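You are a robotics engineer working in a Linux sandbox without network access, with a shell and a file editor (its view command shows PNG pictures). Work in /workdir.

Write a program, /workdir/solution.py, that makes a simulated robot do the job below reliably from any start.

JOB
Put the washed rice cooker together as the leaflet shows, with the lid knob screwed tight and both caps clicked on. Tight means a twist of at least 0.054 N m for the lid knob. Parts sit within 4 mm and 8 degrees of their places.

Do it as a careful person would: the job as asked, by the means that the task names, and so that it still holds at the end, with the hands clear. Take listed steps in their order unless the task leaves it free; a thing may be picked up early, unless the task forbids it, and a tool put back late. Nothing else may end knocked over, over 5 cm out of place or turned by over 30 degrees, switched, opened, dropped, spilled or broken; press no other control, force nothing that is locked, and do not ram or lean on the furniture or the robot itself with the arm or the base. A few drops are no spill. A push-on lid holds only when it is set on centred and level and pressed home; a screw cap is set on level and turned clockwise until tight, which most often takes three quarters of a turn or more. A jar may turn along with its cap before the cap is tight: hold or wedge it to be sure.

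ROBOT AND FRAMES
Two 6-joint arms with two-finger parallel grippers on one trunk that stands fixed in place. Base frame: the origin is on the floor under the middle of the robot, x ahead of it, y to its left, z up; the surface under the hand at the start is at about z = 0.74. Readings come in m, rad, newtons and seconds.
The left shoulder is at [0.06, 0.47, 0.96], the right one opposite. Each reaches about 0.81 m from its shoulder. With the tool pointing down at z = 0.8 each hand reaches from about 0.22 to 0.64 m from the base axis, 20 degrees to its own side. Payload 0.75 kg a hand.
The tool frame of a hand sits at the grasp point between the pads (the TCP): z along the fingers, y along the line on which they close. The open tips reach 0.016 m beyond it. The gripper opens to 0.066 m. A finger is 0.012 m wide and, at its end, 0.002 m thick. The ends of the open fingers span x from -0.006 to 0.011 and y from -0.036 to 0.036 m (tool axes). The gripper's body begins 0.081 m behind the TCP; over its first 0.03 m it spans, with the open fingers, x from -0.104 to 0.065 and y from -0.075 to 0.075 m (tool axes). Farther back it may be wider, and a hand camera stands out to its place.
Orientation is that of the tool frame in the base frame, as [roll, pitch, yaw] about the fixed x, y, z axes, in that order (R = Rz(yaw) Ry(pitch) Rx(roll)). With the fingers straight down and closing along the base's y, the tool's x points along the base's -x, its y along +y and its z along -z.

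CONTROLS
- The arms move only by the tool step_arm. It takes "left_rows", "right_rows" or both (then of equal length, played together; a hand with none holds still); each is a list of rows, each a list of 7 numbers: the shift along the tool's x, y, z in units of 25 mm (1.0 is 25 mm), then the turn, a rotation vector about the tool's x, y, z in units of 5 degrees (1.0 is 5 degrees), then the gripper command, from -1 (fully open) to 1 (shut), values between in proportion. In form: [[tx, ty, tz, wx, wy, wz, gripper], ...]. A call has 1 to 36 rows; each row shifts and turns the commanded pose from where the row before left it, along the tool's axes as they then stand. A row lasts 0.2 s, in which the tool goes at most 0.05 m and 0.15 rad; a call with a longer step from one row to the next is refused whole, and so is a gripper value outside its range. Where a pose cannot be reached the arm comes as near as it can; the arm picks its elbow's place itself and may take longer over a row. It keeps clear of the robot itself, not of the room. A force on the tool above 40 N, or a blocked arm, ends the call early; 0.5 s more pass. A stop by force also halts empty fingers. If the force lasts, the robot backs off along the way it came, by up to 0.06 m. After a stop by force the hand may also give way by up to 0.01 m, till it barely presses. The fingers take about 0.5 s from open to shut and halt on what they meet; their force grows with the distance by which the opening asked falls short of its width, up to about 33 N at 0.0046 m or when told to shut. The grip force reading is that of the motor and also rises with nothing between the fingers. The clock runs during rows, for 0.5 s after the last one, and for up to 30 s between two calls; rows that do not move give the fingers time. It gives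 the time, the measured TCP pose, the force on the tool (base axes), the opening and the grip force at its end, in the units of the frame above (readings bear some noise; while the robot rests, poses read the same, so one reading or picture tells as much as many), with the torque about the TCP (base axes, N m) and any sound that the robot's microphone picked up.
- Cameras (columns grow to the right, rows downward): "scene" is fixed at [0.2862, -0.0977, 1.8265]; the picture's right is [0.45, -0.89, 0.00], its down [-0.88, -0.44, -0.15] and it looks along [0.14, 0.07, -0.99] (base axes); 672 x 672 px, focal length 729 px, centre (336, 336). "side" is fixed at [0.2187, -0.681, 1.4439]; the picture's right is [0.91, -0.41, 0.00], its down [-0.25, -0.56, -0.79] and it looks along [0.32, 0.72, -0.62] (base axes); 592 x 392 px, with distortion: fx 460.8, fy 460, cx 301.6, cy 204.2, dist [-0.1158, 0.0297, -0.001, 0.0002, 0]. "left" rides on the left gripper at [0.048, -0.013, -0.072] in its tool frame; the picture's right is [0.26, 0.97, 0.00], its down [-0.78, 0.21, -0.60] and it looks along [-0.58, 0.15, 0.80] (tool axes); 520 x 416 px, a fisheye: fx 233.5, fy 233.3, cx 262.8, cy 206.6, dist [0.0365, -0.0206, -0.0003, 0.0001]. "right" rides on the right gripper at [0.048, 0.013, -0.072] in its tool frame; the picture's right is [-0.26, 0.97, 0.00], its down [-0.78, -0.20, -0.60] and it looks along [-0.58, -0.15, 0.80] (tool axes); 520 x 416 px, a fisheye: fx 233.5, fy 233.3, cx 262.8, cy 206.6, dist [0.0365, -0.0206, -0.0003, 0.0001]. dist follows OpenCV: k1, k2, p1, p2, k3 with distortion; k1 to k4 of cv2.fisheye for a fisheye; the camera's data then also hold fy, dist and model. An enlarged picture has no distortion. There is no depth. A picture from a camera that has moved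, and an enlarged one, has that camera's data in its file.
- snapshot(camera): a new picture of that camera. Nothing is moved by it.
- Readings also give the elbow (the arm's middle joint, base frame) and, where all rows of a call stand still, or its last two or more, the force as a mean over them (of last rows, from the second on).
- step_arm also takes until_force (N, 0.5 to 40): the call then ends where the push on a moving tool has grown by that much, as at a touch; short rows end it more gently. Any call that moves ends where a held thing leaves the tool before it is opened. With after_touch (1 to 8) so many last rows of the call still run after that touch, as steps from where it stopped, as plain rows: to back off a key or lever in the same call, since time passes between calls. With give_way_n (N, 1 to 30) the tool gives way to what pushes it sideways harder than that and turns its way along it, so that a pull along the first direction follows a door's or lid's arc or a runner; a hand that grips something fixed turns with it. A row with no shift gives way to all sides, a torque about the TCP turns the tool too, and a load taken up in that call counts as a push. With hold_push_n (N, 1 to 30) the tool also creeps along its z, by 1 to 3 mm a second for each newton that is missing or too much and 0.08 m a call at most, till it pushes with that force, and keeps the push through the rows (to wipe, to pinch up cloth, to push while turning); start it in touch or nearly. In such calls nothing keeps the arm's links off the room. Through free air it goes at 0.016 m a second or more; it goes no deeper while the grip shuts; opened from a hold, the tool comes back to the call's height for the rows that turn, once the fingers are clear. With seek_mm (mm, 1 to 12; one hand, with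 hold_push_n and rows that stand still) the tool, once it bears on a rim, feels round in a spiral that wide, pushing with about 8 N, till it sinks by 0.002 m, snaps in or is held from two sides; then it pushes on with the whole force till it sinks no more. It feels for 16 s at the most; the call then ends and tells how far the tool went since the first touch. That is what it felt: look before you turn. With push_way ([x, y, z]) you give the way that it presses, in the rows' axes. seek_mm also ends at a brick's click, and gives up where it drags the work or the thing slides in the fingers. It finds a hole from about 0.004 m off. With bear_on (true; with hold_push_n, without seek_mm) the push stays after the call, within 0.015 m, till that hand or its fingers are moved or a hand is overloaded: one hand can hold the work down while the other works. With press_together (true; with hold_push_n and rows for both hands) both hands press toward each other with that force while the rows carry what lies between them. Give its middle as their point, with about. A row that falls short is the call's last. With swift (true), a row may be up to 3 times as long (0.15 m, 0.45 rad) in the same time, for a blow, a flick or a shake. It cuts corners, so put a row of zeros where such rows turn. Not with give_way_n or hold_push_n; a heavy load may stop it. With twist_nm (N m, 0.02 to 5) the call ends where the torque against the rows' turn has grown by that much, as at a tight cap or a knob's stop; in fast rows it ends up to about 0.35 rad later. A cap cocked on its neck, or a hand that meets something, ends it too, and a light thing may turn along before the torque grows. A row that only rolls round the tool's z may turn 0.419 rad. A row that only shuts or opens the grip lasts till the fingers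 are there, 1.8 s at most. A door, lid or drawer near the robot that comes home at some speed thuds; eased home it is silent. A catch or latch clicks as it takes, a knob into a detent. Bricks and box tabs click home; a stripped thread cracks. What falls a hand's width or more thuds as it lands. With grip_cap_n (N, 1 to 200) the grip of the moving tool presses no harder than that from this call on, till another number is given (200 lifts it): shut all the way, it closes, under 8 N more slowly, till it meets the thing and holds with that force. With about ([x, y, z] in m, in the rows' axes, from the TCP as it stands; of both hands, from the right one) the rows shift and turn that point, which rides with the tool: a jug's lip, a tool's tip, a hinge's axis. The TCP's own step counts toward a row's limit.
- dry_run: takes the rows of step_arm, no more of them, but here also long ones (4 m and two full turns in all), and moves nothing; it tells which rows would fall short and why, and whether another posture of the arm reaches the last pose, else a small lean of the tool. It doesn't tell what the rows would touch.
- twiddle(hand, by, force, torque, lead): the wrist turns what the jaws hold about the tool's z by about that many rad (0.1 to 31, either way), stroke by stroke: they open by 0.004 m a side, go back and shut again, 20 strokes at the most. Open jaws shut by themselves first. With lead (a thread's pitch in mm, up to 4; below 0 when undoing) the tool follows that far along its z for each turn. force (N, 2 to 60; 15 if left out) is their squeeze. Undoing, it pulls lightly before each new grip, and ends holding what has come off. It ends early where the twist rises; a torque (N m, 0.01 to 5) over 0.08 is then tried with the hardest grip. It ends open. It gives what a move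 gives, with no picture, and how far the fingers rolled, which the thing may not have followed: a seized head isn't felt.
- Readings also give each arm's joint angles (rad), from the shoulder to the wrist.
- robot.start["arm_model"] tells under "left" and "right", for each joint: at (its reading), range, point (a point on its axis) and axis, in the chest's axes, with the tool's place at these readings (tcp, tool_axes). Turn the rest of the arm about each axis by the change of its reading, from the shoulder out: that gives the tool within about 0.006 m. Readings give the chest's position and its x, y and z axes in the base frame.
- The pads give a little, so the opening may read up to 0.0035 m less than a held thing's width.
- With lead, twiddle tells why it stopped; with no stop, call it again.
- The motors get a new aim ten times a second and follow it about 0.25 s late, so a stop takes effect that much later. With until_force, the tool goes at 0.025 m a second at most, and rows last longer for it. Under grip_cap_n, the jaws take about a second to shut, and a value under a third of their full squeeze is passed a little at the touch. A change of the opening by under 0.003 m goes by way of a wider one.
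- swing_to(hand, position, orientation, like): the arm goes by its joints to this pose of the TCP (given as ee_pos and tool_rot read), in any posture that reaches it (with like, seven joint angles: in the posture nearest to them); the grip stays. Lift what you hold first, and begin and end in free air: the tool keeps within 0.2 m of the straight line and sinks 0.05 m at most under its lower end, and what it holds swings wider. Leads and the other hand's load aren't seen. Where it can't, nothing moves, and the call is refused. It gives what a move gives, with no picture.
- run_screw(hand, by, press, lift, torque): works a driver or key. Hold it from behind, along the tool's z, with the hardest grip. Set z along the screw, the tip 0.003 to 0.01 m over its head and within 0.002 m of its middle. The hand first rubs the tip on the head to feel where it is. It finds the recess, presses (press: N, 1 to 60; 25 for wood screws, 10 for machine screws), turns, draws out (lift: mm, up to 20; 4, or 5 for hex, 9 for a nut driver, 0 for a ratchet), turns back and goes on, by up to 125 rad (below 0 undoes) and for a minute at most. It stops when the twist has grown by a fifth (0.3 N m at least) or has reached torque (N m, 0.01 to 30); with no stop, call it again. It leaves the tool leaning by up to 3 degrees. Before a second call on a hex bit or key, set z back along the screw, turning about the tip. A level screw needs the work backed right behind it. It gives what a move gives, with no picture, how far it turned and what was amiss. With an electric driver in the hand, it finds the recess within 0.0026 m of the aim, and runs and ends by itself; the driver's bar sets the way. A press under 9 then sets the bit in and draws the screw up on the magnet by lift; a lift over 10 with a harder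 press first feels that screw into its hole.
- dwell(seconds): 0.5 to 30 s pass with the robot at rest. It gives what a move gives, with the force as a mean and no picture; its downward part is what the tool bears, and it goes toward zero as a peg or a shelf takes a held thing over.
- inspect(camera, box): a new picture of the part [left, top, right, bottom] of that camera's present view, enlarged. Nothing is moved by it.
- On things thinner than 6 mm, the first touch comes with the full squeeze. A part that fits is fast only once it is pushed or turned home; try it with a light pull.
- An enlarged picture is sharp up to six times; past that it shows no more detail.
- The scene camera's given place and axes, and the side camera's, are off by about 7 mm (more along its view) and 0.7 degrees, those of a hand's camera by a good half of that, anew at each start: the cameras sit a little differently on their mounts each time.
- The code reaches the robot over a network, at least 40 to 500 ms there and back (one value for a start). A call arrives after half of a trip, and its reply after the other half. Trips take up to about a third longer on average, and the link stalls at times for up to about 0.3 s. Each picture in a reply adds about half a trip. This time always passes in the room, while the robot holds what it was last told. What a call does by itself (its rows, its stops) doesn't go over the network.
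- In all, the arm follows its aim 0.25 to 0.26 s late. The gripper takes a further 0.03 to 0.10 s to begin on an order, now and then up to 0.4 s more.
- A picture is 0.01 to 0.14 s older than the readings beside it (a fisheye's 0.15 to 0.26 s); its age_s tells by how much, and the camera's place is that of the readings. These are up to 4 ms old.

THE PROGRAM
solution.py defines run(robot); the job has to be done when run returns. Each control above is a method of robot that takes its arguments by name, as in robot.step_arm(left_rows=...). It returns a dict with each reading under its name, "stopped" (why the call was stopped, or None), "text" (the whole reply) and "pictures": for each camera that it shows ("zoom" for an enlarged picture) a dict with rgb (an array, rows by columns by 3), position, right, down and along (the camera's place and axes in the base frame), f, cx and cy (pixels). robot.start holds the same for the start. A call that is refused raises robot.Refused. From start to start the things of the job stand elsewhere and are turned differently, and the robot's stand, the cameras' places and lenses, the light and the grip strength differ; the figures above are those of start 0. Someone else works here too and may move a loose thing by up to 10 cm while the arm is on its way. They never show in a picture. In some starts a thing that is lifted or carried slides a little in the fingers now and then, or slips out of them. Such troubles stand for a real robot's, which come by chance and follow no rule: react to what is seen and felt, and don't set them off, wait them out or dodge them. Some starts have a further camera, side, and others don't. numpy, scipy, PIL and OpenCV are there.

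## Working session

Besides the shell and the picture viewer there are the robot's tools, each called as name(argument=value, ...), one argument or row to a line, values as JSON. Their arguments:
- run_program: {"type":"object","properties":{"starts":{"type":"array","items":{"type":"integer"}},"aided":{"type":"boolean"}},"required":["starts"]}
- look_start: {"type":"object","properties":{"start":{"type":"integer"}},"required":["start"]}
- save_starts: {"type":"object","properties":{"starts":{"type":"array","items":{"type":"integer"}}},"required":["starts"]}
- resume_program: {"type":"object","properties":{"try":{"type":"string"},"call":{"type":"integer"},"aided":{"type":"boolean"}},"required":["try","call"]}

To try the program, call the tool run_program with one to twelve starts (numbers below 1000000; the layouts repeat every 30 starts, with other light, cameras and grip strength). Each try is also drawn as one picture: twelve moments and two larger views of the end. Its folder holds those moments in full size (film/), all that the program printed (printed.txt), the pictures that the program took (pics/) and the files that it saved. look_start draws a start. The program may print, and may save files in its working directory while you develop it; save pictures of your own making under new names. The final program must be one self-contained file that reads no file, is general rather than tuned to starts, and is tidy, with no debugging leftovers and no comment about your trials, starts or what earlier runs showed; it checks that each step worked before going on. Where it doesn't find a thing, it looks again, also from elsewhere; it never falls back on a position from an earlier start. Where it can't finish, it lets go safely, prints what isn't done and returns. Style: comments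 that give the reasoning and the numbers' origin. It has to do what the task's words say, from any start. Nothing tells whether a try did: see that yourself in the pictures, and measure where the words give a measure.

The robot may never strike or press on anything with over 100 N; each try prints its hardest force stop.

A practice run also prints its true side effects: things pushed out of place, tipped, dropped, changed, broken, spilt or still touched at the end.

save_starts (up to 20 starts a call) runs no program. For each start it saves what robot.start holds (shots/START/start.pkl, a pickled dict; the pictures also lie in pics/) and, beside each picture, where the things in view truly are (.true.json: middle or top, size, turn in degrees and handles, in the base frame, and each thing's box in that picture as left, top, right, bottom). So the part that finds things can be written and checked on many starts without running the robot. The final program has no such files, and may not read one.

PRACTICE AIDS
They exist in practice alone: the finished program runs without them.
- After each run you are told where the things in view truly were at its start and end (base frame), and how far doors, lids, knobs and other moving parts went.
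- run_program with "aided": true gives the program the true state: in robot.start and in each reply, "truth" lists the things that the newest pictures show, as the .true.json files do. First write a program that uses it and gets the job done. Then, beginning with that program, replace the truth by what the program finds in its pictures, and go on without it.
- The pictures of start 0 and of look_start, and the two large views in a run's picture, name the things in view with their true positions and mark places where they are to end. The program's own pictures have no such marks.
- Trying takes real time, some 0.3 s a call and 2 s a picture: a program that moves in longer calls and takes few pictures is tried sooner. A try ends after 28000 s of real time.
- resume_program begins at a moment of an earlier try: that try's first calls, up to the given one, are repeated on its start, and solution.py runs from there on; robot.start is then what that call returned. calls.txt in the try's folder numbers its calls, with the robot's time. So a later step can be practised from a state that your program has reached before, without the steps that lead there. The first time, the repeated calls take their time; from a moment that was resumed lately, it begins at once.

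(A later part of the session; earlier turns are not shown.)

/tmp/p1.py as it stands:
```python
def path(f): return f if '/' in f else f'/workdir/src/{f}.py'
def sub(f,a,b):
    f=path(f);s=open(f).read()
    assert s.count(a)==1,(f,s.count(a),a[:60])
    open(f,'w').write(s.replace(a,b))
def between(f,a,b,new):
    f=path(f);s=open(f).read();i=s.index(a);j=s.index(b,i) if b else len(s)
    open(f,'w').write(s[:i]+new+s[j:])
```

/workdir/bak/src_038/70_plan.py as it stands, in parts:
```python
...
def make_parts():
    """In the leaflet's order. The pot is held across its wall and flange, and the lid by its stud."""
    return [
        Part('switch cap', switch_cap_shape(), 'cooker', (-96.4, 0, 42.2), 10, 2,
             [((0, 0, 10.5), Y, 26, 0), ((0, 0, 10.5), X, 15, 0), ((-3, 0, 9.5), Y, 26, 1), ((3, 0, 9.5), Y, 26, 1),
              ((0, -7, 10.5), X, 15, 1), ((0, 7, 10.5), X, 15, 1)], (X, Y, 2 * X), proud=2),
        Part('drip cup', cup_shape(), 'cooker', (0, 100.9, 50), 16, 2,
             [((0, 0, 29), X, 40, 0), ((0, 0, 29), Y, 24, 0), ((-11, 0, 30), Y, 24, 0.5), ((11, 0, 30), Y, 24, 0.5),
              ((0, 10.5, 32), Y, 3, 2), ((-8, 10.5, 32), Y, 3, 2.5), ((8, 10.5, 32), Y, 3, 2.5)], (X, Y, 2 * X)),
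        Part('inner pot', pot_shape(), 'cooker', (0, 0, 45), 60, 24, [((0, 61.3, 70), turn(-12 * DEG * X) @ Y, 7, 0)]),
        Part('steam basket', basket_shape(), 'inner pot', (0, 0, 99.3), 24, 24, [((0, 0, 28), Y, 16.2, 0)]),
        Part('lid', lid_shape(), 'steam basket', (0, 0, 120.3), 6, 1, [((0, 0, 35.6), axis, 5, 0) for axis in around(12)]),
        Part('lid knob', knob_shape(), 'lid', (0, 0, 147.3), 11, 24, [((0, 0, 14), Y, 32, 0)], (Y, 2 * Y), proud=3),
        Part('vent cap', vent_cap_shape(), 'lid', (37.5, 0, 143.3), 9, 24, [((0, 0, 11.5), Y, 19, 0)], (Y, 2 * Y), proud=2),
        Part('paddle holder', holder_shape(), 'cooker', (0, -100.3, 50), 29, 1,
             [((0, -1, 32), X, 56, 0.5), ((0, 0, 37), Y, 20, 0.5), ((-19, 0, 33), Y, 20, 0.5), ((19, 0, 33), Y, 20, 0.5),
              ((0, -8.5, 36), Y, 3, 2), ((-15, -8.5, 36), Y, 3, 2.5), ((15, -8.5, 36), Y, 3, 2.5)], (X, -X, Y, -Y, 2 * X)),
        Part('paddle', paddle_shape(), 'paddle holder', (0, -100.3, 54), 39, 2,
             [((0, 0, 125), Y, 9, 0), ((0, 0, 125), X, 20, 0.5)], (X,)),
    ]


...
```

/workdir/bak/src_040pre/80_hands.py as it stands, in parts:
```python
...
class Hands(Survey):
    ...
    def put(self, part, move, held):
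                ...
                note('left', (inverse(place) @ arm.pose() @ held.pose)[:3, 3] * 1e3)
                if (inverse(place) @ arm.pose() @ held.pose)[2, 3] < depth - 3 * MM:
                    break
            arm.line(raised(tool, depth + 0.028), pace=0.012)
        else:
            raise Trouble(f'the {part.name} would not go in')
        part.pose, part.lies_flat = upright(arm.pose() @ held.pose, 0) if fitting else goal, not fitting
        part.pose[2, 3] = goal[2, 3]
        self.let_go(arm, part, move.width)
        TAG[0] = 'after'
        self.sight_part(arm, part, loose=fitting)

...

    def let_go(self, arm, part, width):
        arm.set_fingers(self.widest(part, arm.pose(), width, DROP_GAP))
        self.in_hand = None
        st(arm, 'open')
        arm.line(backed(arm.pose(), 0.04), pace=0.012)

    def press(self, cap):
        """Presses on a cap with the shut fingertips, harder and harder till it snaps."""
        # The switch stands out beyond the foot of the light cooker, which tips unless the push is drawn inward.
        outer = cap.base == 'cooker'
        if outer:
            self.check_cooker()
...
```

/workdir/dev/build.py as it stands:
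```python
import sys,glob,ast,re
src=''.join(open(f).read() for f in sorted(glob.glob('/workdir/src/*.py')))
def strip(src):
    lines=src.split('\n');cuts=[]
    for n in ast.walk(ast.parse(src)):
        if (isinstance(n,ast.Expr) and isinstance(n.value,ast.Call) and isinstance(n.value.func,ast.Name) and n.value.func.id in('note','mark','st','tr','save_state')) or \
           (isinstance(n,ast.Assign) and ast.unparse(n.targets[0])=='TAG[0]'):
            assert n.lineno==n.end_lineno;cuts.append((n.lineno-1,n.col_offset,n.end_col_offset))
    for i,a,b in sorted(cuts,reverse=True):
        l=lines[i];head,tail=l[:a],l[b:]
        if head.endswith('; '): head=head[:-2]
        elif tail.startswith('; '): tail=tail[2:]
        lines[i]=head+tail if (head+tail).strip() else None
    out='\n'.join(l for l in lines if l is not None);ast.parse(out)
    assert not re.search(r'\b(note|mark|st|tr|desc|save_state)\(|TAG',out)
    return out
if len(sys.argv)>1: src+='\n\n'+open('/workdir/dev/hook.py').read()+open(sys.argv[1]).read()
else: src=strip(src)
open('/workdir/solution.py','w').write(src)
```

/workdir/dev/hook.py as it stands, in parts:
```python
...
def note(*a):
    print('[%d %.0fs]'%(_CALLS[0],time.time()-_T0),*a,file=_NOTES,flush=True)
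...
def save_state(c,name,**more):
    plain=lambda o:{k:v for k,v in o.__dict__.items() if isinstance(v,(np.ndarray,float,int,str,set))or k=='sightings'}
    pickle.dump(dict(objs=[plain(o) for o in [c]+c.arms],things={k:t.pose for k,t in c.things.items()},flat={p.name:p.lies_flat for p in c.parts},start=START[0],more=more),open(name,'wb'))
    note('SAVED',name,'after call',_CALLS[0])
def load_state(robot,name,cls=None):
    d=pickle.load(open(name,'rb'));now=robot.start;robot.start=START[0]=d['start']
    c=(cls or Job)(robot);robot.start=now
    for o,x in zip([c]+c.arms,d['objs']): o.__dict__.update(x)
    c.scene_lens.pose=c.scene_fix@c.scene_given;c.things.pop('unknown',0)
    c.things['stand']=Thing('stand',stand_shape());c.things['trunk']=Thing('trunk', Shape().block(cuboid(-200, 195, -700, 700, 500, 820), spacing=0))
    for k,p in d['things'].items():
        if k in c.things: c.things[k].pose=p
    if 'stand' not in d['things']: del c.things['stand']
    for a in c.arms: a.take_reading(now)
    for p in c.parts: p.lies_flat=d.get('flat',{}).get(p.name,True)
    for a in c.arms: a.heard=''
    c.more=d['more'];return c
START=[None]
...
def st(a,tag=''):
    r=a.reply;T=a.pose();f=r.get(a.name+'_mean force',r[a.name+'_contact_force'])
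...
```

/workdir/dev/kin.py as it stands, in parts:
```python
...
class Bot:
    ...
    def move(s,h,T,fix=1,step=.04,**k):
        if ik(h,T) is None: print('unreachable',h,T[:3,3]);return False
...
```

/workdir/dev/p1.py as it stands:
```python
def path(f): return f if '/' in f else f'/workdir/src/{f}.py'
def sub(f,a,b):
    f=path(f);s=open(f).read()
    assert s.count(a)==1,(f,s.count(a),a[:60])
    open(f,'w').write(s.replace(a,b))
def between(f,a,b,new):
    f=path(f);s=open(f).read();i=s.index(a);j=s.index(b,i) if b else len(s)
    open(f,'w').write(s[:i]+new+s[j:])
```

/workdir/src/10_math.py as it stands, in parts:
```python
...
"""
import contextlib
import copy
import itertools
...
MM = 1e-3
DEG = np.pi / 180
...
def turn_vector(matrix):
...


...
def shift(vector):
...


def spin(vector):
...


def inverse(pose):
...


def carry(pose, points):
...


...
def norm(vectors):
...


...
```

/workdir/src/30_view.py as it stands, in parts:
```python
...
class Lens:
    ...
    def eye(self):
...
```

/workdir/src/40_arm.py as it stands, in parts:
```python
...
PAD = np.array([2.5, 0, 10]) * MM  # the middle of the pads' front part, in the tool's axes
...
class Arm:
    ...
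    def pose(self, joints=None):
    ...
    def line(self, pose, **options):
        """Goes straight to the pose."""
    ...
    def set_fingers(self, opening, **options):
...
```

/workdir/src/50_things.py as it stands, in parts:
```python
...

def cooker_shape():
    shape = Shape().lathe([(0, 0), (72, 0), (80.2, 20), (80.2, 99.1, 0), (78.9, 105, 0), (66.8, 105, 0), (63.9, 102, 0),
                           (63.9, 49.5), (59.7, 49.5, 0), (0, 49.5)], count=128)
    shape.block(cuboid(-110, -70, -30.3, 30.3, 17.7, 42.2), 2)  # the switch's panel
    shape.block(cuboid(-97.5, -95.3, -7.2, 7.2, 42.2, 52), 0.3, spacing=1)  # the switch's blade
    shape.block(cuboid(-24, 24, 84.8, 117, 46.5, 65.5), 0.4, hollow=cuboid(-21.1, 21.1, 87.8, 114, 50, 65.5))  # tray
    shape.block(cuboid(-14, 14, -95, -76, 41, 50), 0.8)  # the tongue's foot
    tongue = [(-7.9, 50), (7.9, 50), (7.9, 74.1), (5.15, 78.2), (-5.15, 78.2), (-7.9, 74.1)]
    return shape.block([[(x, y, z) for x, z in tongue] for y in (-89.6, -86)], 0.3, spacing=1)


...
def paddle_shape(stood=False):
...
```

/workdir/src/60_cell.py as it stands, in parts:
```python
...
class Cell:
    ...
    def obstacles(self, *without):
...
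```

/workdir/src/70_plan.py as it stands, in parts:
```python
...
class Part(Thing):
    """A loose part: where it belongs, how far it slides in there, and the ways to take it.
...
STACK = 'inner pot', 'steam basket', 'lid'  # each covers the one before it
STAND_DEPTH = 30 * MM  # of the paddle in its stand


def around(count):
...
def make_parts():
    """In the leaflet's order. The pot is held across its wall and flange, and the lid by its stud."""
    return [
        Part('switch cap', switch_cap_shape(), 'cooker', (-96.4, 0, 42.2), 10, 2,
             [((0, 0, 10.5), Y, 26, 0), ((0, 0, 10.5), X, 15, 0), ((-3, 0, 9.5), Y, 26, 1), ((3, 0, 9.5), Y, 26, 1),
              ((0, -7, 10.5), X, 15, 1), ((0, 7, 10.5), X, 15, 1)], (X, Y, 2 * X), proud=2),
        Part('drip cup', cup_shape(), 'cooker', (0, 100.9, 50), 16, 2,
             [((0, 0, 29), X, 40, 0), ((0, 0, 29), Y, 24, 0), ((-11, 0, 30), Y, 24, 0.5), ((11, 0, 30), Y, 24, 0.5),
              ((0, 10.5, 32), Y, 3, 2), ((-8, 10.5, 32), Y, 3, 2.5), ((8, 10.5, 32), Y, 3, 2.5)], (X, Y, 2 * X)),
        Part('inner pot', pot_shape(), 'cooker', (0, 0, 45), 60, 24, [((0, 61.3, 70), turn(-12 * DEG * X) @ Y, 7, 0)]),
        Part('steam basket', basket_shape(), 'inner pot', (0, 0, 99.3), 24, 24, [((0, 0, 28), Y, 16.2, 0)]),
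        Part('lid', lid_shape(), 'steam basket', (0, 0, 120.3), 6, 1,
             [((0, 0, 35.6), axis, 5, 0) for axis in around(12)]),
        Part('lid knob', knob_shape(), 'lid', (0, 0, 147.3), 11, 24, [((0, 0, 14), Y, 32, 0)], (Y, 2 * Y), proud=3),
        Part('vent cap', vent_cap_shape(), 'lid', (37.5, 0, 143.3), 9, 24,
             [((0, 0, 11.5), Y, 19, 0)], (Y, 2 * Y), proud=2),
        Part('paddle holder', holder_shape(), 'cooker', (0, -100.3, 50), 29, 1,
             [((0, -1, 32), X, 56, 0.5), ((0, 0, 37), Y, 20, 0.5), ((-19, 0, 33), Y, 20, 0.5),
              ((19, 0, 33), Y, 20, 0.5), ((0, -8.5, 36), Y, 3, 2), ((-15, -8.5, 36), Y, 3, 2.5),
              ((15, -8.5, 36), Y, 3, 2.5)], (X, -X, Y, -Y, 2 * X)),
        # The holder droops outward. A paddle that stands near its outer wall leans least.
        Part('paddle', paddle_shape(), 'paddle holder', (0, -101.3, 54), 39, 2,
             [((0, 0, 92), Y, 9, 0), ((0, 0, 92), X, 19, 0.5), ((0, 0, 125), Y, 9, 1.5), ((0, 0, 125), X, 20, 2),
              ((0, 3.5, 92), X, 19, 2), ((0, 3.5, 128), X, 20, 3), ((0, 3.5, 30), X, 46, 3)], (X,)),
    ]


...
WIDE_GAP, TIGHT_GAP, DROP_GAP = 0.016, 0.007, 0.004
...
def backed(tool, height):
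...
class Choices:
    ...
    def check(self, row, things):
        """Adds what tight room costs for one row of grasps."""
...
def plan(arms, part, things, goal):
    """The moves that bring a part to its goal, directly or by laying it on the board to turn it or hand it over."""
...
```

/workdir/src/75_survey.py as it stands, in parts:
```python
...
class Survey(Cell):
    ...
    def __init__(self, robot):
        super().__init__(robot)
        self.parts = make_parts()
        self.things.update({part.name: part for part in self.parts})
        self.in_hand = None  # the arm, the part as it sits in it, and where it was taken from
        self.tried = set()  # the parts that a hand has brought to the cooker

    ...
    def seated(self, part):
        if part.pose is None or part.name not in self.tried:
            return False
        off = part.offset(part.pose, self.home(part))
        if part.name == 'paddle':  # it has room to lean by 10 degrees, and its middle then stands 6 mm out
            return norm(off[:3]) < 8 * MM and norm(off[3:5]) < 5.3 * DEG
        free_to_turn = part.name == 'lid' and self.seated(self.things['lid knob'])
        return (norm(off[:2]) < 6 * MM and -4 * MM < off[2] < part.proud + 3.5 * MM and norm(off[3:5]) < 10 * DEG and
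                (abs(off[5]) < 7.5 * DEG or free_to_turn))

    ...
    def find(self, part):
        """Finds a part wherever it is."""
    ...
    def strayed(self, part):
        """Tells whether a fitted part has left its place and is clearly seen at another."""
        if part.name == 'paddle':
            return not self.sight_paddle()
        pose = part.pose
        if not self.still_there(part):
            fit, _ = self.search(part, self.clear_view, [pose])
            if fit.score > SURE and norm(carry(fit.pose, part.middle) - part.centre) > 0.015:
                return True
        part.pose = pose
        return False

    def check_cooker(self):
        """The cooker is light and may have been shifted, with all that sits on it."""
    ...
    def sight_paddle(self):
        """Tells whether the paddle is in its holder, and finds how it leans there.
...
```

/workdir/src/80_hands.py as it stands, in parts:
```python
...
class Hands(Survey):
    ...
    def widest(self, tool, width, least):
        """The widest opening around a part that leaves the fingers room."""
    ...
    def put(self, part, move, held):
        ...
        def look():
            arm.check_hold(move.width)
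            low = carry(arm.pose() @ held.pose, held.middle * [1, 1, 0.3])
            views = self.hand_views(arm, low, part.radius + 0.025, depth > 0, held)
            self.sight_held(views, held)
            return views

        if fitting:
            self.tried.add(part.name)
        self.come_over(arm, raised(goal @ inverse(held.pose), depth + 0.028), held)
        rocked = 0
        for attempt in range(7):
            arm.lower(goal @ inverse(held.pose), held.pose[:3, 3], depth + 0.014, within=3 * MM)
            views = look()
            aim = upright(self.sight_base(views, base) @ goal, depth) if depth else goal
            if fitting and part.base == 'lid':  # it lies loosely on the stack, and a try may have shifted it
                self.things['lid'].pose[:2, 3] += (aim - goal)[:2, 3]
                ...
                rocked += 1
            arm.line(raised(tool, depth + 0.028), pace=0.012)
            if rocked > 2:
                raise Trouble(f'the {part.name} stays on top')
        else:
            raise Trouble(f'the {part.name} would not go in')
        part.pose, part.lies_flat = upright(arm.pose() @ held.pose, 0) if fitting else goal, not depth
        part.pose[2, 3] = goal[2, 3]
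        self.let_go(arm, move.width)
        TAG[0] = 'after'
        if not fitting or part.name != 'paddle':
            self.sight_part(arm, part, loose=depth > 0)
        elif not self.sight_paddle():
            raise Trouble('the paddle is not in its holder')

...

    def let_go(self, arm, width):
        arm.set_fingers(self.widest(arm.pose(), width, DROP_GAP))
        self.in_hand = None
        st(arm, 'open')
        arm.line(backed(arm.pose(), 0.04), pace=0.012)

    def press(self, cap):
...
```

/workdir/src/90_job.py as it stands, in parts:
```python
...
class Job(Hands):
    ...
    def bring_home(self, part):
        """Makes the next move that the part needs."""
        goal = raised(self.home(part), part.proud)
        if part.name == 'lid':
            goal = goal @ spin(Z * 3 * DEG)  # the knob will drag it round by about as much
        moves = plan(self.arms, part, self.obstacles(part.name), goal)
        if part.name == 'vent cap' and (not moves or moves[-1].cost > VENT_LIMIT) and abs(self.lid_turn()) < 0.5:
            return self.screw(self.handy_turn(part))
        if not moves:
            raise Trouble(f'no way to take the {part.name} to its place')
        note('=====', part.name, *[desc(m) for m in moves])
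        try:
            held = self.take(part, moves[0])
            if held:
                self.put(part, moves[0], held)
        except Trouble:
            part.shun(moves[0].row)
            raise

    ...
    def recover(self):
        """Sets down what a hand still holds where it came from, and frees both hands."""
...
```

View /workdir/v/a.png

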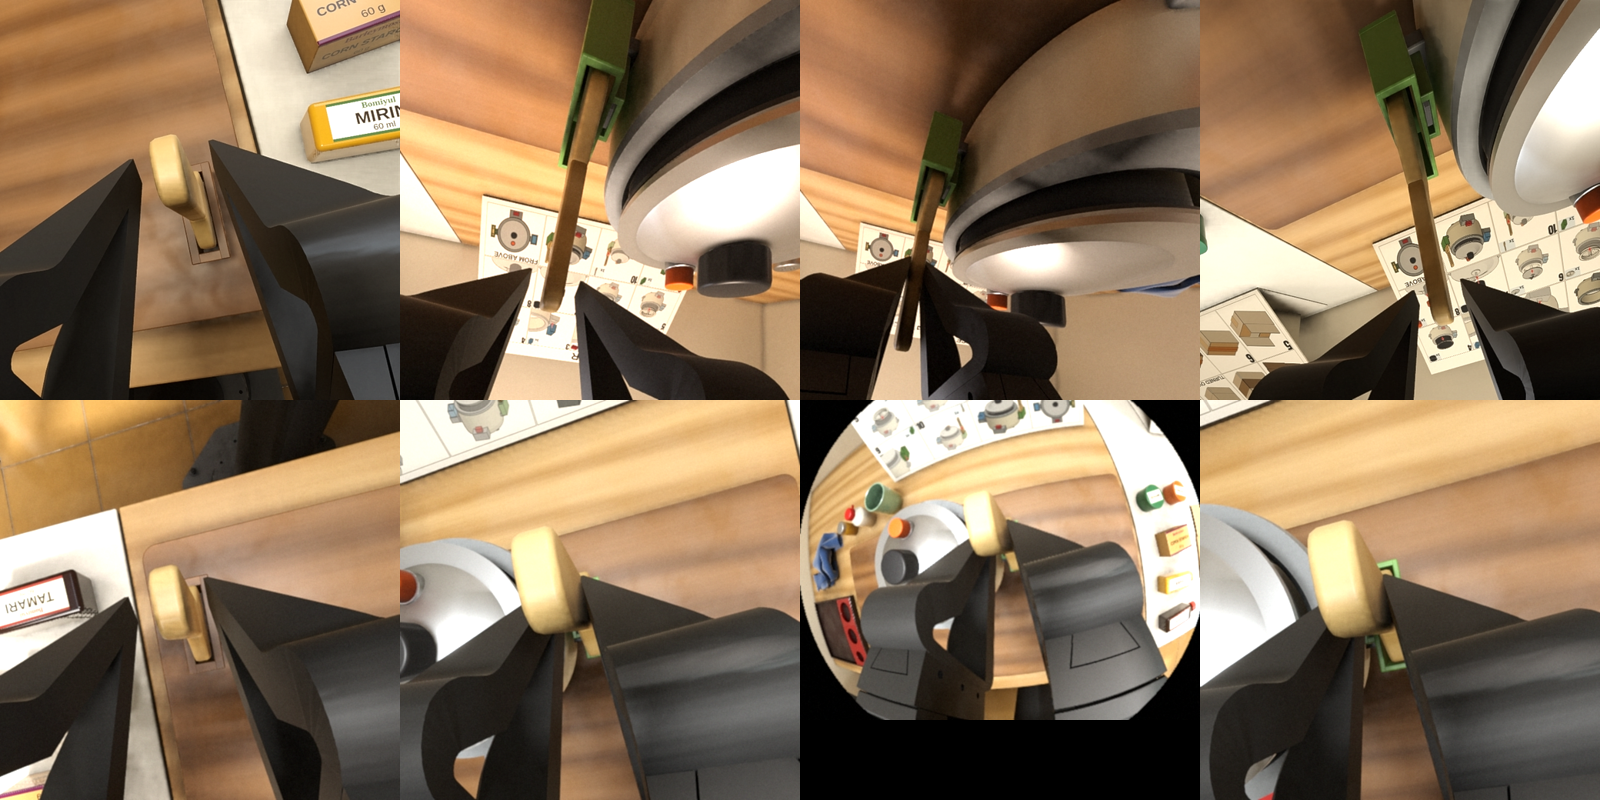

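```bash
cd /workdir; grep -n "tried" src/*.py dev/hook.py; python3 - <<'EOF'
exec(open('/workdir/dev/p1.py').read())
sub('10_math',"import contextlib\n","import collections\nimport contextlib\n")
sub('50_things',"def cooker_shape():","def cooker_shape():") if False else None
sub('70_plan',"""        # The holder droops outward. A paddle that stands near its outer wall leans least.
        Part('paddle', paddle_shape(), 'paddle holder', (0, -101.3, 54), 39, 2,""","""        Part('paddle', paddle_shape(), 'paddle holder', (0, -100.3, 54), 39, 2,""")
sub('70_plan',"""STAND_DEPTH = 30 * MM  # of the paddle in its stand
""","""STAND_DEPTH = 30 * MM  # of the paddle in its stand
FREE_TRIES = 4  # to make the paddle stand free in its holder, before it is left to lean on the outer wall
""")
sub('75_survey',"""        self.tried = set()  # the parts that a hand has brought to the cooker""","""        self.tried = collections.Counter()  # how often a hand has brought each part to the cooker""")
sub('75_survey',"""        if part.name == 'paddle':  # it has room to lean by 10 degrees, and its middle then stands 6 mm out
            return norm(off[:3]) < 8 * MM and norm(off[3:5]) < 5.3 * DEG
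""","""        if part.name == 'paddle':  # it has room to lean by 10 degrees, so its middle is what counts
            astray = norm(part.centre - carry(self.things['cooker'].pose @ part.home, part.middle)) / MM
            count = self.tried[part.name]
            return astray < (3.2 + 0.3 * count if count <= FREE_TRIES else 8) and norm(off[3:5]) < 5.3 * DEG
""")
sub('75_survey',"""            return not self.sight_paddle()
""","""            return not (self.sight_paddle() and self.seated(part))
""")
sub('80_hands',"self.tried.add(part.name)","self.tried[part.name] += 1")
sub('80_hands',"self.let_go(arm, move.width)","self.let_go(arm, part, move.width)")
sub('80_hands',"""    def let_go(self, arm, width):
        arm.set_fingers(self.widest(arm.pose(), width, DROP_GAP))
        self.in_hand = None
        st(arm, 'open')
        arm.line(backed(arm.pose(), 0.04), pace=0.012)
""","""    def let_go(self, arm, part, width):
        opening = self.widest(arm.pose(), width, DROP_GAP)
        if part.name == 'paddle':  # on the holder's sloping floor it would rock and topple, so it is let down in steps
            for step in np.arange(width + 2 * MM, opening - 3 * MM, 3.2 * MM):
                arm.set_fingers(step)
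        arm.set_fingers(opening)
        self.in_hand = None
        st(arm, 'open')
        top = carry(part.pose, part.shape.skin)[:, 2].max() - carry(arm.pose(), PAD)[2]
        arm.line(backed(arm.pose(), max(0.04, top + 0.015)), pace=0.012)
""")
sub('90_job',"""        moves = plan(self.arms, part, self.obstacles(part.name), goal)
        if part.name == 'vent cap' and""","""        if part.name == 'paddle':  # the holder droops by 2 degrees, which takes the paddle's middle 2.5 mm outward
            inward = self.things[part.base].pose[:3, 1] * [1, 1, 0]
            goal = shift(inward * (1 if self.tried[part.name] < FREE_TRIES else -1) * MM) @ goal
        moves = plan(self.arms, part, self.obstacles(part.name), goal)
        if part.name == 'vent cap' and""")
s=open('dev/hook.py').read()
s=s.replace("(np.ndarray,float,int,str,set))","(np.ndarray,float,int,str,set,collections.Counter))").replace("    c.more=d['more'];return c","    c.tried=collections.Counter(c.tried);c.more=d['more'];return c")
open('dev/hook.py','w').write(s)
EOF
cat > exp/e20.py <<'EOF'
import os,glob
def experiment(robot):
    n=os.getcwd().split('start')[-1].split('_')[0]
    c=load_state(robot,f'/workdir/runs/049_start{n}/s8.pkl');p=c.things['paddle']
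    c.check_cooker();c.check(p)
    for k in range(5):
        try:
            c.tried['paddle']=0
            c.bring_home(p)
        except c.mishaps as e:
            note('TROUBLE',e);c.recover();c.find(p)
        T=robot.truth
        ck=np.array(T['rice cooker']['centre'])*1e3+[15,-11,-52]
        note('RESULT',c.seated(p),'paddle',np.array(T['rice paddle']['centre'])*1e3-ck,'t',T['rice paddle']['tilt'],'holder',np.array(T['paddle holder']['centre'])*1e3-ck,'t',T['paddle holder']['tilt'],'seen',carry(inverse(c.things['cooker'].pose),p.centre)*1e3,turn_vector(p.pose@(spin(Z*np.pi) if p.pose[0,0]<0 else np.eye(4)))/DEG)
        robot.dwell(seconds=30);c.sight_paddle();T=robot.truth
        note('RESULT later',np.array(T['rice paddle']['centre'])*1e3-ck,'t',T['rice paddle']['tilt'],'seen',carry(inverse(c.things['cooker'].pose),p.centre)*1e3)
EOF
python3 dev/build.py exp/e20.py; grep "SAVED s8" runs/049_*/notes.txt | sed 's/notes.txt.*after//'
```

```text
src/74_find.py:128:    tried = {id(s): s for key in (lambda s: s[0], lambda s: (s[0] - 0.1) * s[1], lambda s: s[0] * (tilt(s[2]) < 0.05))
src/74_find.py:132:    for _, _, pose, spread in tried.values():
src/75_survey.py:13:        self.tried = set()  # the parts that a hand has brought to the cooker
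src/75_survey.py:21:        if part.pose is None or part.name not in self.tried:
src/75_survey.py:122:        known = [self.home(part)] if part.name in self.tried else []
src/80_hands.py:152:            self.tried.add(part.name)
src/80_hands.py:193:        """Lets a part down. If it meets a rim, it is lifted and tried again a little aside. Tells whether it is in."""
src/90_job.py:147:                if part.name in self.tried and not self.seated(part):
runs/049_start150/ call 758
runs/049_start153/ call 556
runs/049_start159/ call 767
runs/049_start163/ call 716
runs/049_start164/ call 774
runs/049_start168/ call 612
runs/049_start178/ call 705
runs/049_start222/ call 696
```

resume_program(
  try="049_start153",
  call=556,
  aided=true,
)

```text
start 153: the program ran to its end; ended at 1586 s after 218 calls; force stops 0; side effects: none; picture: runs/053_start153/film.png
truly, at the start (base frame, m): inner pot middle [0.536, 0.329, 0.789], turned -90.0 degrees; steam basket middle [0.369, 0.329, 0.768], turned -90.0 degrees; cooker lid middle [0.626, -0.132, 0.768], turned -76.0 degrees; drip cup middle [0.316, 0.218, 0.769], turned 30.0 degrees; paddle holder middle [0.316, -0.081, 0.771], turned 144.0 degrees; rice paddle middle [0.356, -0.172, 0.824], turned -90.0 degrees; lid knob middle [0.289, 0.129, 0.761], turned 174.0 degrees; vent cap middle [0.314, 0.028, 0.757], turned 35.0 degrees; switch cap middle [0.509, -0.08, 0.757], turned -120.0 degrees; tamari flask middle [0.316, -0.305, 0.756], turned -87.0 degrees; mirin flask middle [0.391, -0.305, 0.756], turned -94.0 degrees; rice cooker middle [0.501, 0.115, 0.802], turned -90.0 degrees; walnut board middle [0.451, 0.104, 0.761], turned -90.0 degrees; starch packet middle [0.471, -0.303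, 0.758], turned -85.0 degrees; sesame tin middle [0.556, -0.26, 0.759], turned -82.0 degrees; ginger tin middle [0.561, -0.34, 0.76], turned -102.0 degrees
truly, at the end (base frame, m): inner pot middle [0.517, 0.103, 0.834], turned -65.0 degrees; steam basket middle [0.516, 0.104, 0.867], turned -46.0 degrees; cooker lid middle [0.516, 0.103, 0.889], turned -92.0 degrees; drip cup middle [0.517, 0.204, 0.819], turned -90.0 degrees; paddle holder middle [0.517, 0.007, 0.821], turned -89.0 degrees; rice paddle middle [0.517, 0.0, 0.876], turned -88.0 degrees; lid knob middle [0.516, 0.103, 0.908], turned -128.0 degrees; vent cap middle [0.554, 0.102, 0.9], turned 138.0 degrees; switch cap middle [0.419, 0.104, 0.801], turned -92.0 degrees; brown carton left bottom flap middle [0.336, -0.475, 0.748], turned to 0.0 degrees (shut 90.0, open 0.0); brown carton front bottom flap middle [0.332, -0.505, 0.742], turned to 0.0 degrees (shut 90.0, open 0.0); brown carton left wall middle [0.416, -0.475, 0.748], turned to 2.0 degrees (shut 90.0, open 0.0); tamari flask middle [0.316, -0.305, 0.756], turned -87.0 degrees; brown carton middle [0.416, -0.505, 0.742], turned -90.0 degrees; dinner tray middle [0.394, 0.584, 0.749], turned -90.0 degrees; mirin flask middle [0.391, -0.305, 0.756], turned -94.0 degrees
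truly, parts that move: brown carton left bottom flap turns from 90 (shut) to 0 (open) degrees: 0 at the start, 0 to 0 on the way, 0 at the end; brown carton front bottom flap turns from 90 (shut) to 0 (open) degrees: 0 at the start, 0 to 0 on the way, 0 at the end; brown carton left wall turns from 90 (shut) to 0 (open) degrees: 2 at the start, 2 to 2 on the way, 2 at the end; brown carton back bottom flap turns from 90 (shut) to 0 (open) degrees: 0 at the start, 0 to 0 on the way, 0 at the end; brown carton left top flap turns from 90 (shut) to 0 (open) degrees: 0 at the start, 0 to 0 on the way, 0 at the end
```

```bash
cd /workdir; grep "RESULT\|TROUBLE\|=====\|Trace\|Error" runs/053_start153/notes.txt | cut -c1-220
```

```text
[3 10s] ===== paddle Rw9:44@0>45@0
[52 108s] RESULT False paddle [   0. -104.  126.] t 1 holder [ -1. -97.  71.] t 1 seen [   0.5 -103.8  126.5] [ 1.2 -0.  -1.3]
[54 127s] RESULT later [   0. -104.  126.] t 1 seen [   0.5 -103.8  126.5]
[54 127s] ===== paddle Lw9:44@0>45@0
[90 198s] RESULT True paddle [   0. -101.  126.] t 2 holder [  0. -97.  71.] t 1 seen [   0.1 -100.8  126.4] [ 1.7 -0.1 -1.2]
[92 214s] RESULT later [   0. -101.  126.] t 2 seen [   0.2 -100.9  126.4]
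[92 214s] ===== paddle Lw9:45@0>45@0
[134 295s] RESULT False paddle [  -1. -105.  126.] t 3 holder [  0. -97.  71.] t 2 seen [  -0.7 -104.6  126.4] [ 2.7 -0.2  0.1]
[136 309s] RESULT later [  -1. -105.  126.] t 3 seen [  -0.6 -104.6  126.4]
[136 309s] ===== paddle Rw9:45@2>45@0
[176 377s] RESULT False paddle [   3. -104.  126.] t 2 holder [  1. -97.  71.] t 2 seen [   2.3 -103.3  126.4] [2.5 0.9 1.3]
[178 392s] RESULT later [   3. -104.  126.] t 2 seen [   2.2 -103.3  126.4]
[178 392s] ===== paddle Rw9:44@3>45@0
[216 455s] RESULT False paddle [   1. -104.  126.] t 3 holder [  1. -97.  71.] t 2 seen [   1.  -103.8  126.4] [2.4 0.2 0.6]
[218 470s] RESULT later [   1. -104.  126.] t 3 seen [   1.  -103.8  126.4]
```

```bash
cd /workdir && ls && wc -l src/*.py && cat exp/e20.py && cat dev/build.py | head -80
```

```text
__pycache__
bak
dev
exp
pics
runs
shots
solution.py
src
start0
t1.py
t10.py
t2.py
t3.py
t4.py
t5.py
t6.py
t7.py
t8.py
t9.py
v
   108 src/10_math.py
   165 src/20_shape.py
   225 src/30_view.py
   350 src/40_arm.py
    76 src/50_things.py
    71 src/55_room.py
   161 src/60_cell.py
   217 src/70_plan.py
   153 src/74_find.py
   281 src/75_survey.py
   311 src/80_hands.py
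   212 src/90_job.py
  2330 total
import os,glob
def experiment(robot):
    n=os.getcwd().split('start')[-1].split('_')[0]
    c=load_state(robot,f'/workdir/runs/049_start{n}/s8.pkl');p=c.things['paddle']
    c.check_cooker();c.check(p)
    for k in range(5):
        try:
            c.tried['paddle']=0
            c.bring_home(p)
        except c.mishaps as e:
            note('TROUBLE',e);c.recover();c.find(p)
        T=robot.truth
        ck=np.array(T['rice cooker']['centre'])*1e3+[15,-11,-52]
        note('RESULT',c.seated(p),'paddle',np.array(T['rice paddle']['centre'])*1e3-ck,'t',T['rice paddle']['tilt'],'holder',np.array(T['paddle holder']['centre'])*1e3-ck,'t',T['paddle holder']['tilt'],'seen',carry(inverse(c.things['cooker'].pose),p.centre)*1e3,turn_vector(p.pose@(spin(Z*np.pi) if p.pose[0,0]<0 else np.eye(4)))/DEG)
        robot.dwell(seconds=30);c.sight_paddle();T=robot.truth
        note('RESULT later',np.array(T['rice paddle']['centre'])*1e3-ck,'t',T['rice paddle']['tilt'],'seen',carry(inverse(c.things['cooker'].pose),p.centre)*1e3)
import sys,glob,ast,re
src=''.join(open(f).read() for f in sorted(glob.glob('/workdir/src/*.py')))
def strip(src):
    lines=src.split('\n');cuts=[]
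    for n in ast.walk(ast.parse(src)):
        if (isinstance(n,ast.Expr) and isinstance(n.value,ast.Call) and isinstance(n.value.func,ast.Name) and n.value.func.id in('note','mark','st','tr','save_state')) or \
           (isinstance(n,ast.Assign) and ast.unparse(n.targets[0])=='TAG[0]'):
            assert n.lineno==n.end_lineno;cuts.append((n.lineno-1,n.col_offset,n.end_col_offset))
    for i,a,b in sorted(cuts,reverse=True):
        l=lines[i];head,tail=l[:a],l[b:]
        if head.endswith('; '): head=head[:-2]
        elif tail.startswith('; '): tail=tail[2:]
        lines[i]=head+tail if (head+tail).strip() else None
    out='\n'.join(l for l in lines if l is not None);ast.parse(out)
    assert not re.search(r'\b(note|mark|st|tr|desc|save_state)\(|TAG',out)
    return out
if len(sys.argv)>1: src+='\n\n'+open('/workdir/dev/hook.py').read()+open(sys.argv[1]).read()
else: src=strip(src)
open('/workdir/solution.py','w').write(src)
```

```bash
cd /workdir && cat src/90_job.py
```

```text
# ---------------------------------------------------------------- the job

THREAD = 1080 * DEG  # the knob starts 3 mm above its seat and sinks 1 mm a turn


class Job(Hands):
    """Fits the parts in the leaflet's order and checks each."""

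    def __init__(self, robot):
        super().__init__(robot)
        self.fast = set()  # the caps that have snapped, and the knob once it is tight
        self.wound = 0.0  # how far the knob has been screwed on
        self.mishaps = Trouble, robot.Refused, ValueError, cv2.error  # the last two: a picture that yields no fit

    def prepare(self):
        """Finds the cooker, learns the arms' errors, and finds the parts, the large ones first."""
        for arm in self.arms:
            arm.follow([arm.rest])
        if not any(self.find_cooker(radius) for radius in (0.09, 0.05, 0.14)):
            raise Trouble('the cooker is not to be seen')
        self.things['unknown'] = slab('unknown', -300, 200, -400, 400, 0, 150)  # all that may stand on the board
        for arm in self.arms:
            self.calibrate(arm)
            self.park(arm)
        del self.things['unknown']
        TAG[0] = 'survey'
        for part in sorted(self.parts, key=lambda part: -part.radius):
            with contextlib.suppress(*self.mishaps):  # it is looked for again when its turn comes
                self.find(part)

    def bring_home(self, part):
        """Makes the next move that the part needs."""
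        goal = raised(self.home(part), part.proud)
        if part.name == 'lid':
            goal = goal @ spin(Z * 3 * DEG)  # the knob will drag it round by about as much
        if part.name == 'paddle':  # the holder droops by 2 degrees, which takes the paddle's middle 2.5 mm outward
            inward = self.things[part.base].pose[:3, 1] * [1, 1, 0]
            goal = shift(inward * (1 if self.tried[part.name] < FREE_TRIES else -1) * MM) @ goal
        moves = plan(self.arms, part, self.obstacles(part.name), goal)
        if part.name == 'vent cap' and (not moves or moves[-1].cost > VENT_LIMIT) and abs(self.lid_turn()) < 0.5:
            return self.screw(self.handy_turn(part))
        if not moves:
            raise Trouble(f'no way to take the {part.name} to its place')
        note('=====', part.name, *[desc(m) for m in moves])
        try:
            held = self.take(part, moves[0])
            if held:
                self.put(part, moves[0], held)
        except Trouble:
            part.shun(moves[0].row)
            raise

    def lid_turn(self):
        return wrap(heading(self.things['lid'].pose[:3, 0]) - heading(self.things['cooker'].pose[:3, 0]))

    def lid_shift(self):
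        return norm((self.things['lid'].pose - self.things['cooker'].pose)[:2, 3])

    def handy_turn(self, cap):
        """Behind the knob the vent may be out of reach. This is the turn of the lid that brings it best to hand."""
        lid, costs = self.things['lid'], {}
        for angle in np.array([-60, 60, -90, 90, -120, 120]) * DEG:
            turned = lid.at(lid.pose @ spin(Z * (angle - self.lid_turn())))
            goal = raised(turned.pose @ inverse(lid.home) @ cap.home, cap.proud)
            moves = plan(self.arms, cap, self.obstacles(cap.name, 'lid') + [turned], goal)
            costs[angle] = sum(move.cost + MOVE_COST for move in moves) + abs(angle) if moves else np.inf
        note('handy', costs)
        return min(costs, key=costs.get)

    def sight_lid(self):
        knob = self.things['lid knob']  # from the side, its height has to be known to tell its place
        knob.pose[2, 3] = self.home(knob)[2, 3] + knob.proud * max(1 - self.wound / THREAD, 0)
        super().sight_lid()

    def screw(self, wanted=0.0):
        """Screws the knob tight, and leaves the lid centred and at the wanted turn.

        The lid is held by nothing but its friction under the hand's push, so it turns along as soon as the twist
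        passes that friction's. This shows that the knob is tight and keeps the thread from harm.
        """
        TAG[0] = 'screw'
        self.sight_lid()
        proven, lag = False, 2 * DEG  # under a hard push the knob falls some degrees behind the hand
        for count in range(18):
            before = self.lid_turn()
            off, slack = wrap(before - wanted), np.clip(0.4 * count, 3.5, 5)  # 8 degrees are allowed
            if proven and abs(off) < (10 if wanted else slack) * DEG:
                if wanted or self.lid_shift() < (1.6 + 0.1 * count) * MM:  # well within the 4 mm that are asked
                    return
                self.turn_knob(0, 4)
                self.sight_lid()
                note('CENTRED', self.lid_turn() / DEG, self.lid_shift() * 1e3); tr(self)
                continue
            if 'lid knob' not in self.fast:
                left = max(THREAD - self.wound + 5 * DEG, (self.wound - THREAD) / 2)
                angle, push = -np.clip(left, 15 * DEG, 330 * DEG), 6
            elif off > 3.5 * DEG:
                angle, push = -off - lag, 10
            else:  # back, with no push, to a little beyond its place, so that the last turn is a tightening one
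                angle, push = 9 * DEG - off, 0
            turned = self.turn_knob(angle, push)
            self.sight_lid()
            followed = wrap(self.lid_turn() - before - turned / 2) + turned / 2
            self.wound -= turned - followed
            note('TURNED', np.array([turned, followed, self.wound, self.lid_turn()]) / DEG, 'centre', (self.things['lid'].pose - self.things['cooker'].pose)[:2, 3] * 1e3); tr(self)
            dragged = followed / turned > 0.6 or -followed > 3.5 * DEG - 0.02 * turned
            proven = push > 6 and (dragged or proven)
            if push > 6:
                lag = np.clip(followed - turned, 0, 8 * DEG)
            if dragged:
                self.fast.add('lid knob')
            elif push <= 6 or turned < -13 * DEG:
                self.fast.discard('lid knob')
        raise Trouble('the knob would not come tight with the lid in place')

    def fasten(self, part):
        """Screws or clicks on a part that sits in its place."""
        if part.name == 'lid knob':
            self.screw()
        if part.name.endswith('cap') and part.name not in self.fast:
            if not any('snap' in arm.heard for arm in self.arms):
                self.press(part)
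            self.fast.add(part.name)
        if part.name == 'vent cap' and 'lid knob' in self.fast:
            self.sight_lid()
            note('LID', self.lid_turn() / DEG, self.lid_shift() * 1e3); tr(self)
            if abs(self.lid_turn()) > 5 * DEG or self.lid_shift() > 2.8 * MM:
                self.screw()

    def fit(self, part, look):
        """Goes on with a part, after a look at it, until it is in its place and fast. Tells whether it is."""
        troubles = []
        for arm in self.arms:
            arm.heard = ''
        for _ in range(14):
            try:
                if look:
                    TAG[0] = 'check'
                    self.check_cooker()
                    look(part)
                    look = None
                if self.seated(part):
                    self.settle(part)
                    self.fasten(part)
                    return True
                self.fast.discard(part.name)
                self.bring_home(part)
                if part.name in self.tried and not self.seated(part):
                    look = self.check  # it may rather be the cooker that has moved
            except self.mishaps as trouble:
                print(f'{part.name}: {trouble}.'); note('TROUBLE', trouble)
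                self.recover()
                look = self.find
                troubles.append(str(trouble))
                if troubles.count(str(trouble)) > 4:
                    break
        return False

    def work(self):
        """Fits all parts, then takes up any that failed or has left its place. Gives the names of those not done."""
        done = {'cooker': True}
        for part in self.parts:
            done[part.name] = done[part.base] and self.fit(part, self.check)
            note('FIT', part.name, done[part.name], self.fast); tr(self, part.name); save_state(self, f's{self.parts.index(part) + 1}.pkl')
        TAG[0] = 'review'
        self.check_cooker()
        for part in self.parts:
            if done[part.base] and (not done[part.name] or part.name not in STACK and self.strayed(part)):
                done[part.name] = self.fit(part, self.find)
        return [name for name in done if not done[name]]

    def recover(self):
        """Sets down what a hand still holds where it came from, and frees both hands."""
        if self.in_hand:
            arm, held, origin = self.in_hand
            self.in_hand = None
            try:
                arm.check_hold(arm.width)
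                tool = origin @ inverse(held.pose)
                arm.line(raised(arm.pose(), held.depth + 0.01), pace=0.012)
                stood = held.name == 'paddle' and tilt(origin) < 0.3
                self.come_over(arm, raised(tool, 0.02 + (held.depth if stood else held.radius)), held)
                if stood:  # it came from its stand, and would fall beside it
                    any(self.seat(arm, tool, held.pose[:3, 3], STAND_DEPTH, attempt) for attempt in range(3))
                else:
                    arm.sink(raised(tool, 1 * MM), PAD, np.inf)  # by feel, as it may hang askew
            except self.mishaps:
                pass
        for arm in self.arms:
            for _ in range(3):
                try:
                    if not self.parked(arm):
                        arm.set_fingers(arm.width + 0.008)
                        arm.line(backed(arm.pose(), 0.04), pace=0.012)
                        self.park(arm)
                    break
                except self.mishaps:
                    pass


def run(robot):
    job = Job(robot)
    try:
        job.prepare()
        left = job.work()
    except job.mishaps as trouble:
        print(f'Stopped: {trouble}.')
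        left = [part.name for part in job.parts if not job.seated(part)]
    job.recover()
    print('Not done: ' + ', '.join(left) + '.' if left else 'The rice cooker is put together.')
```

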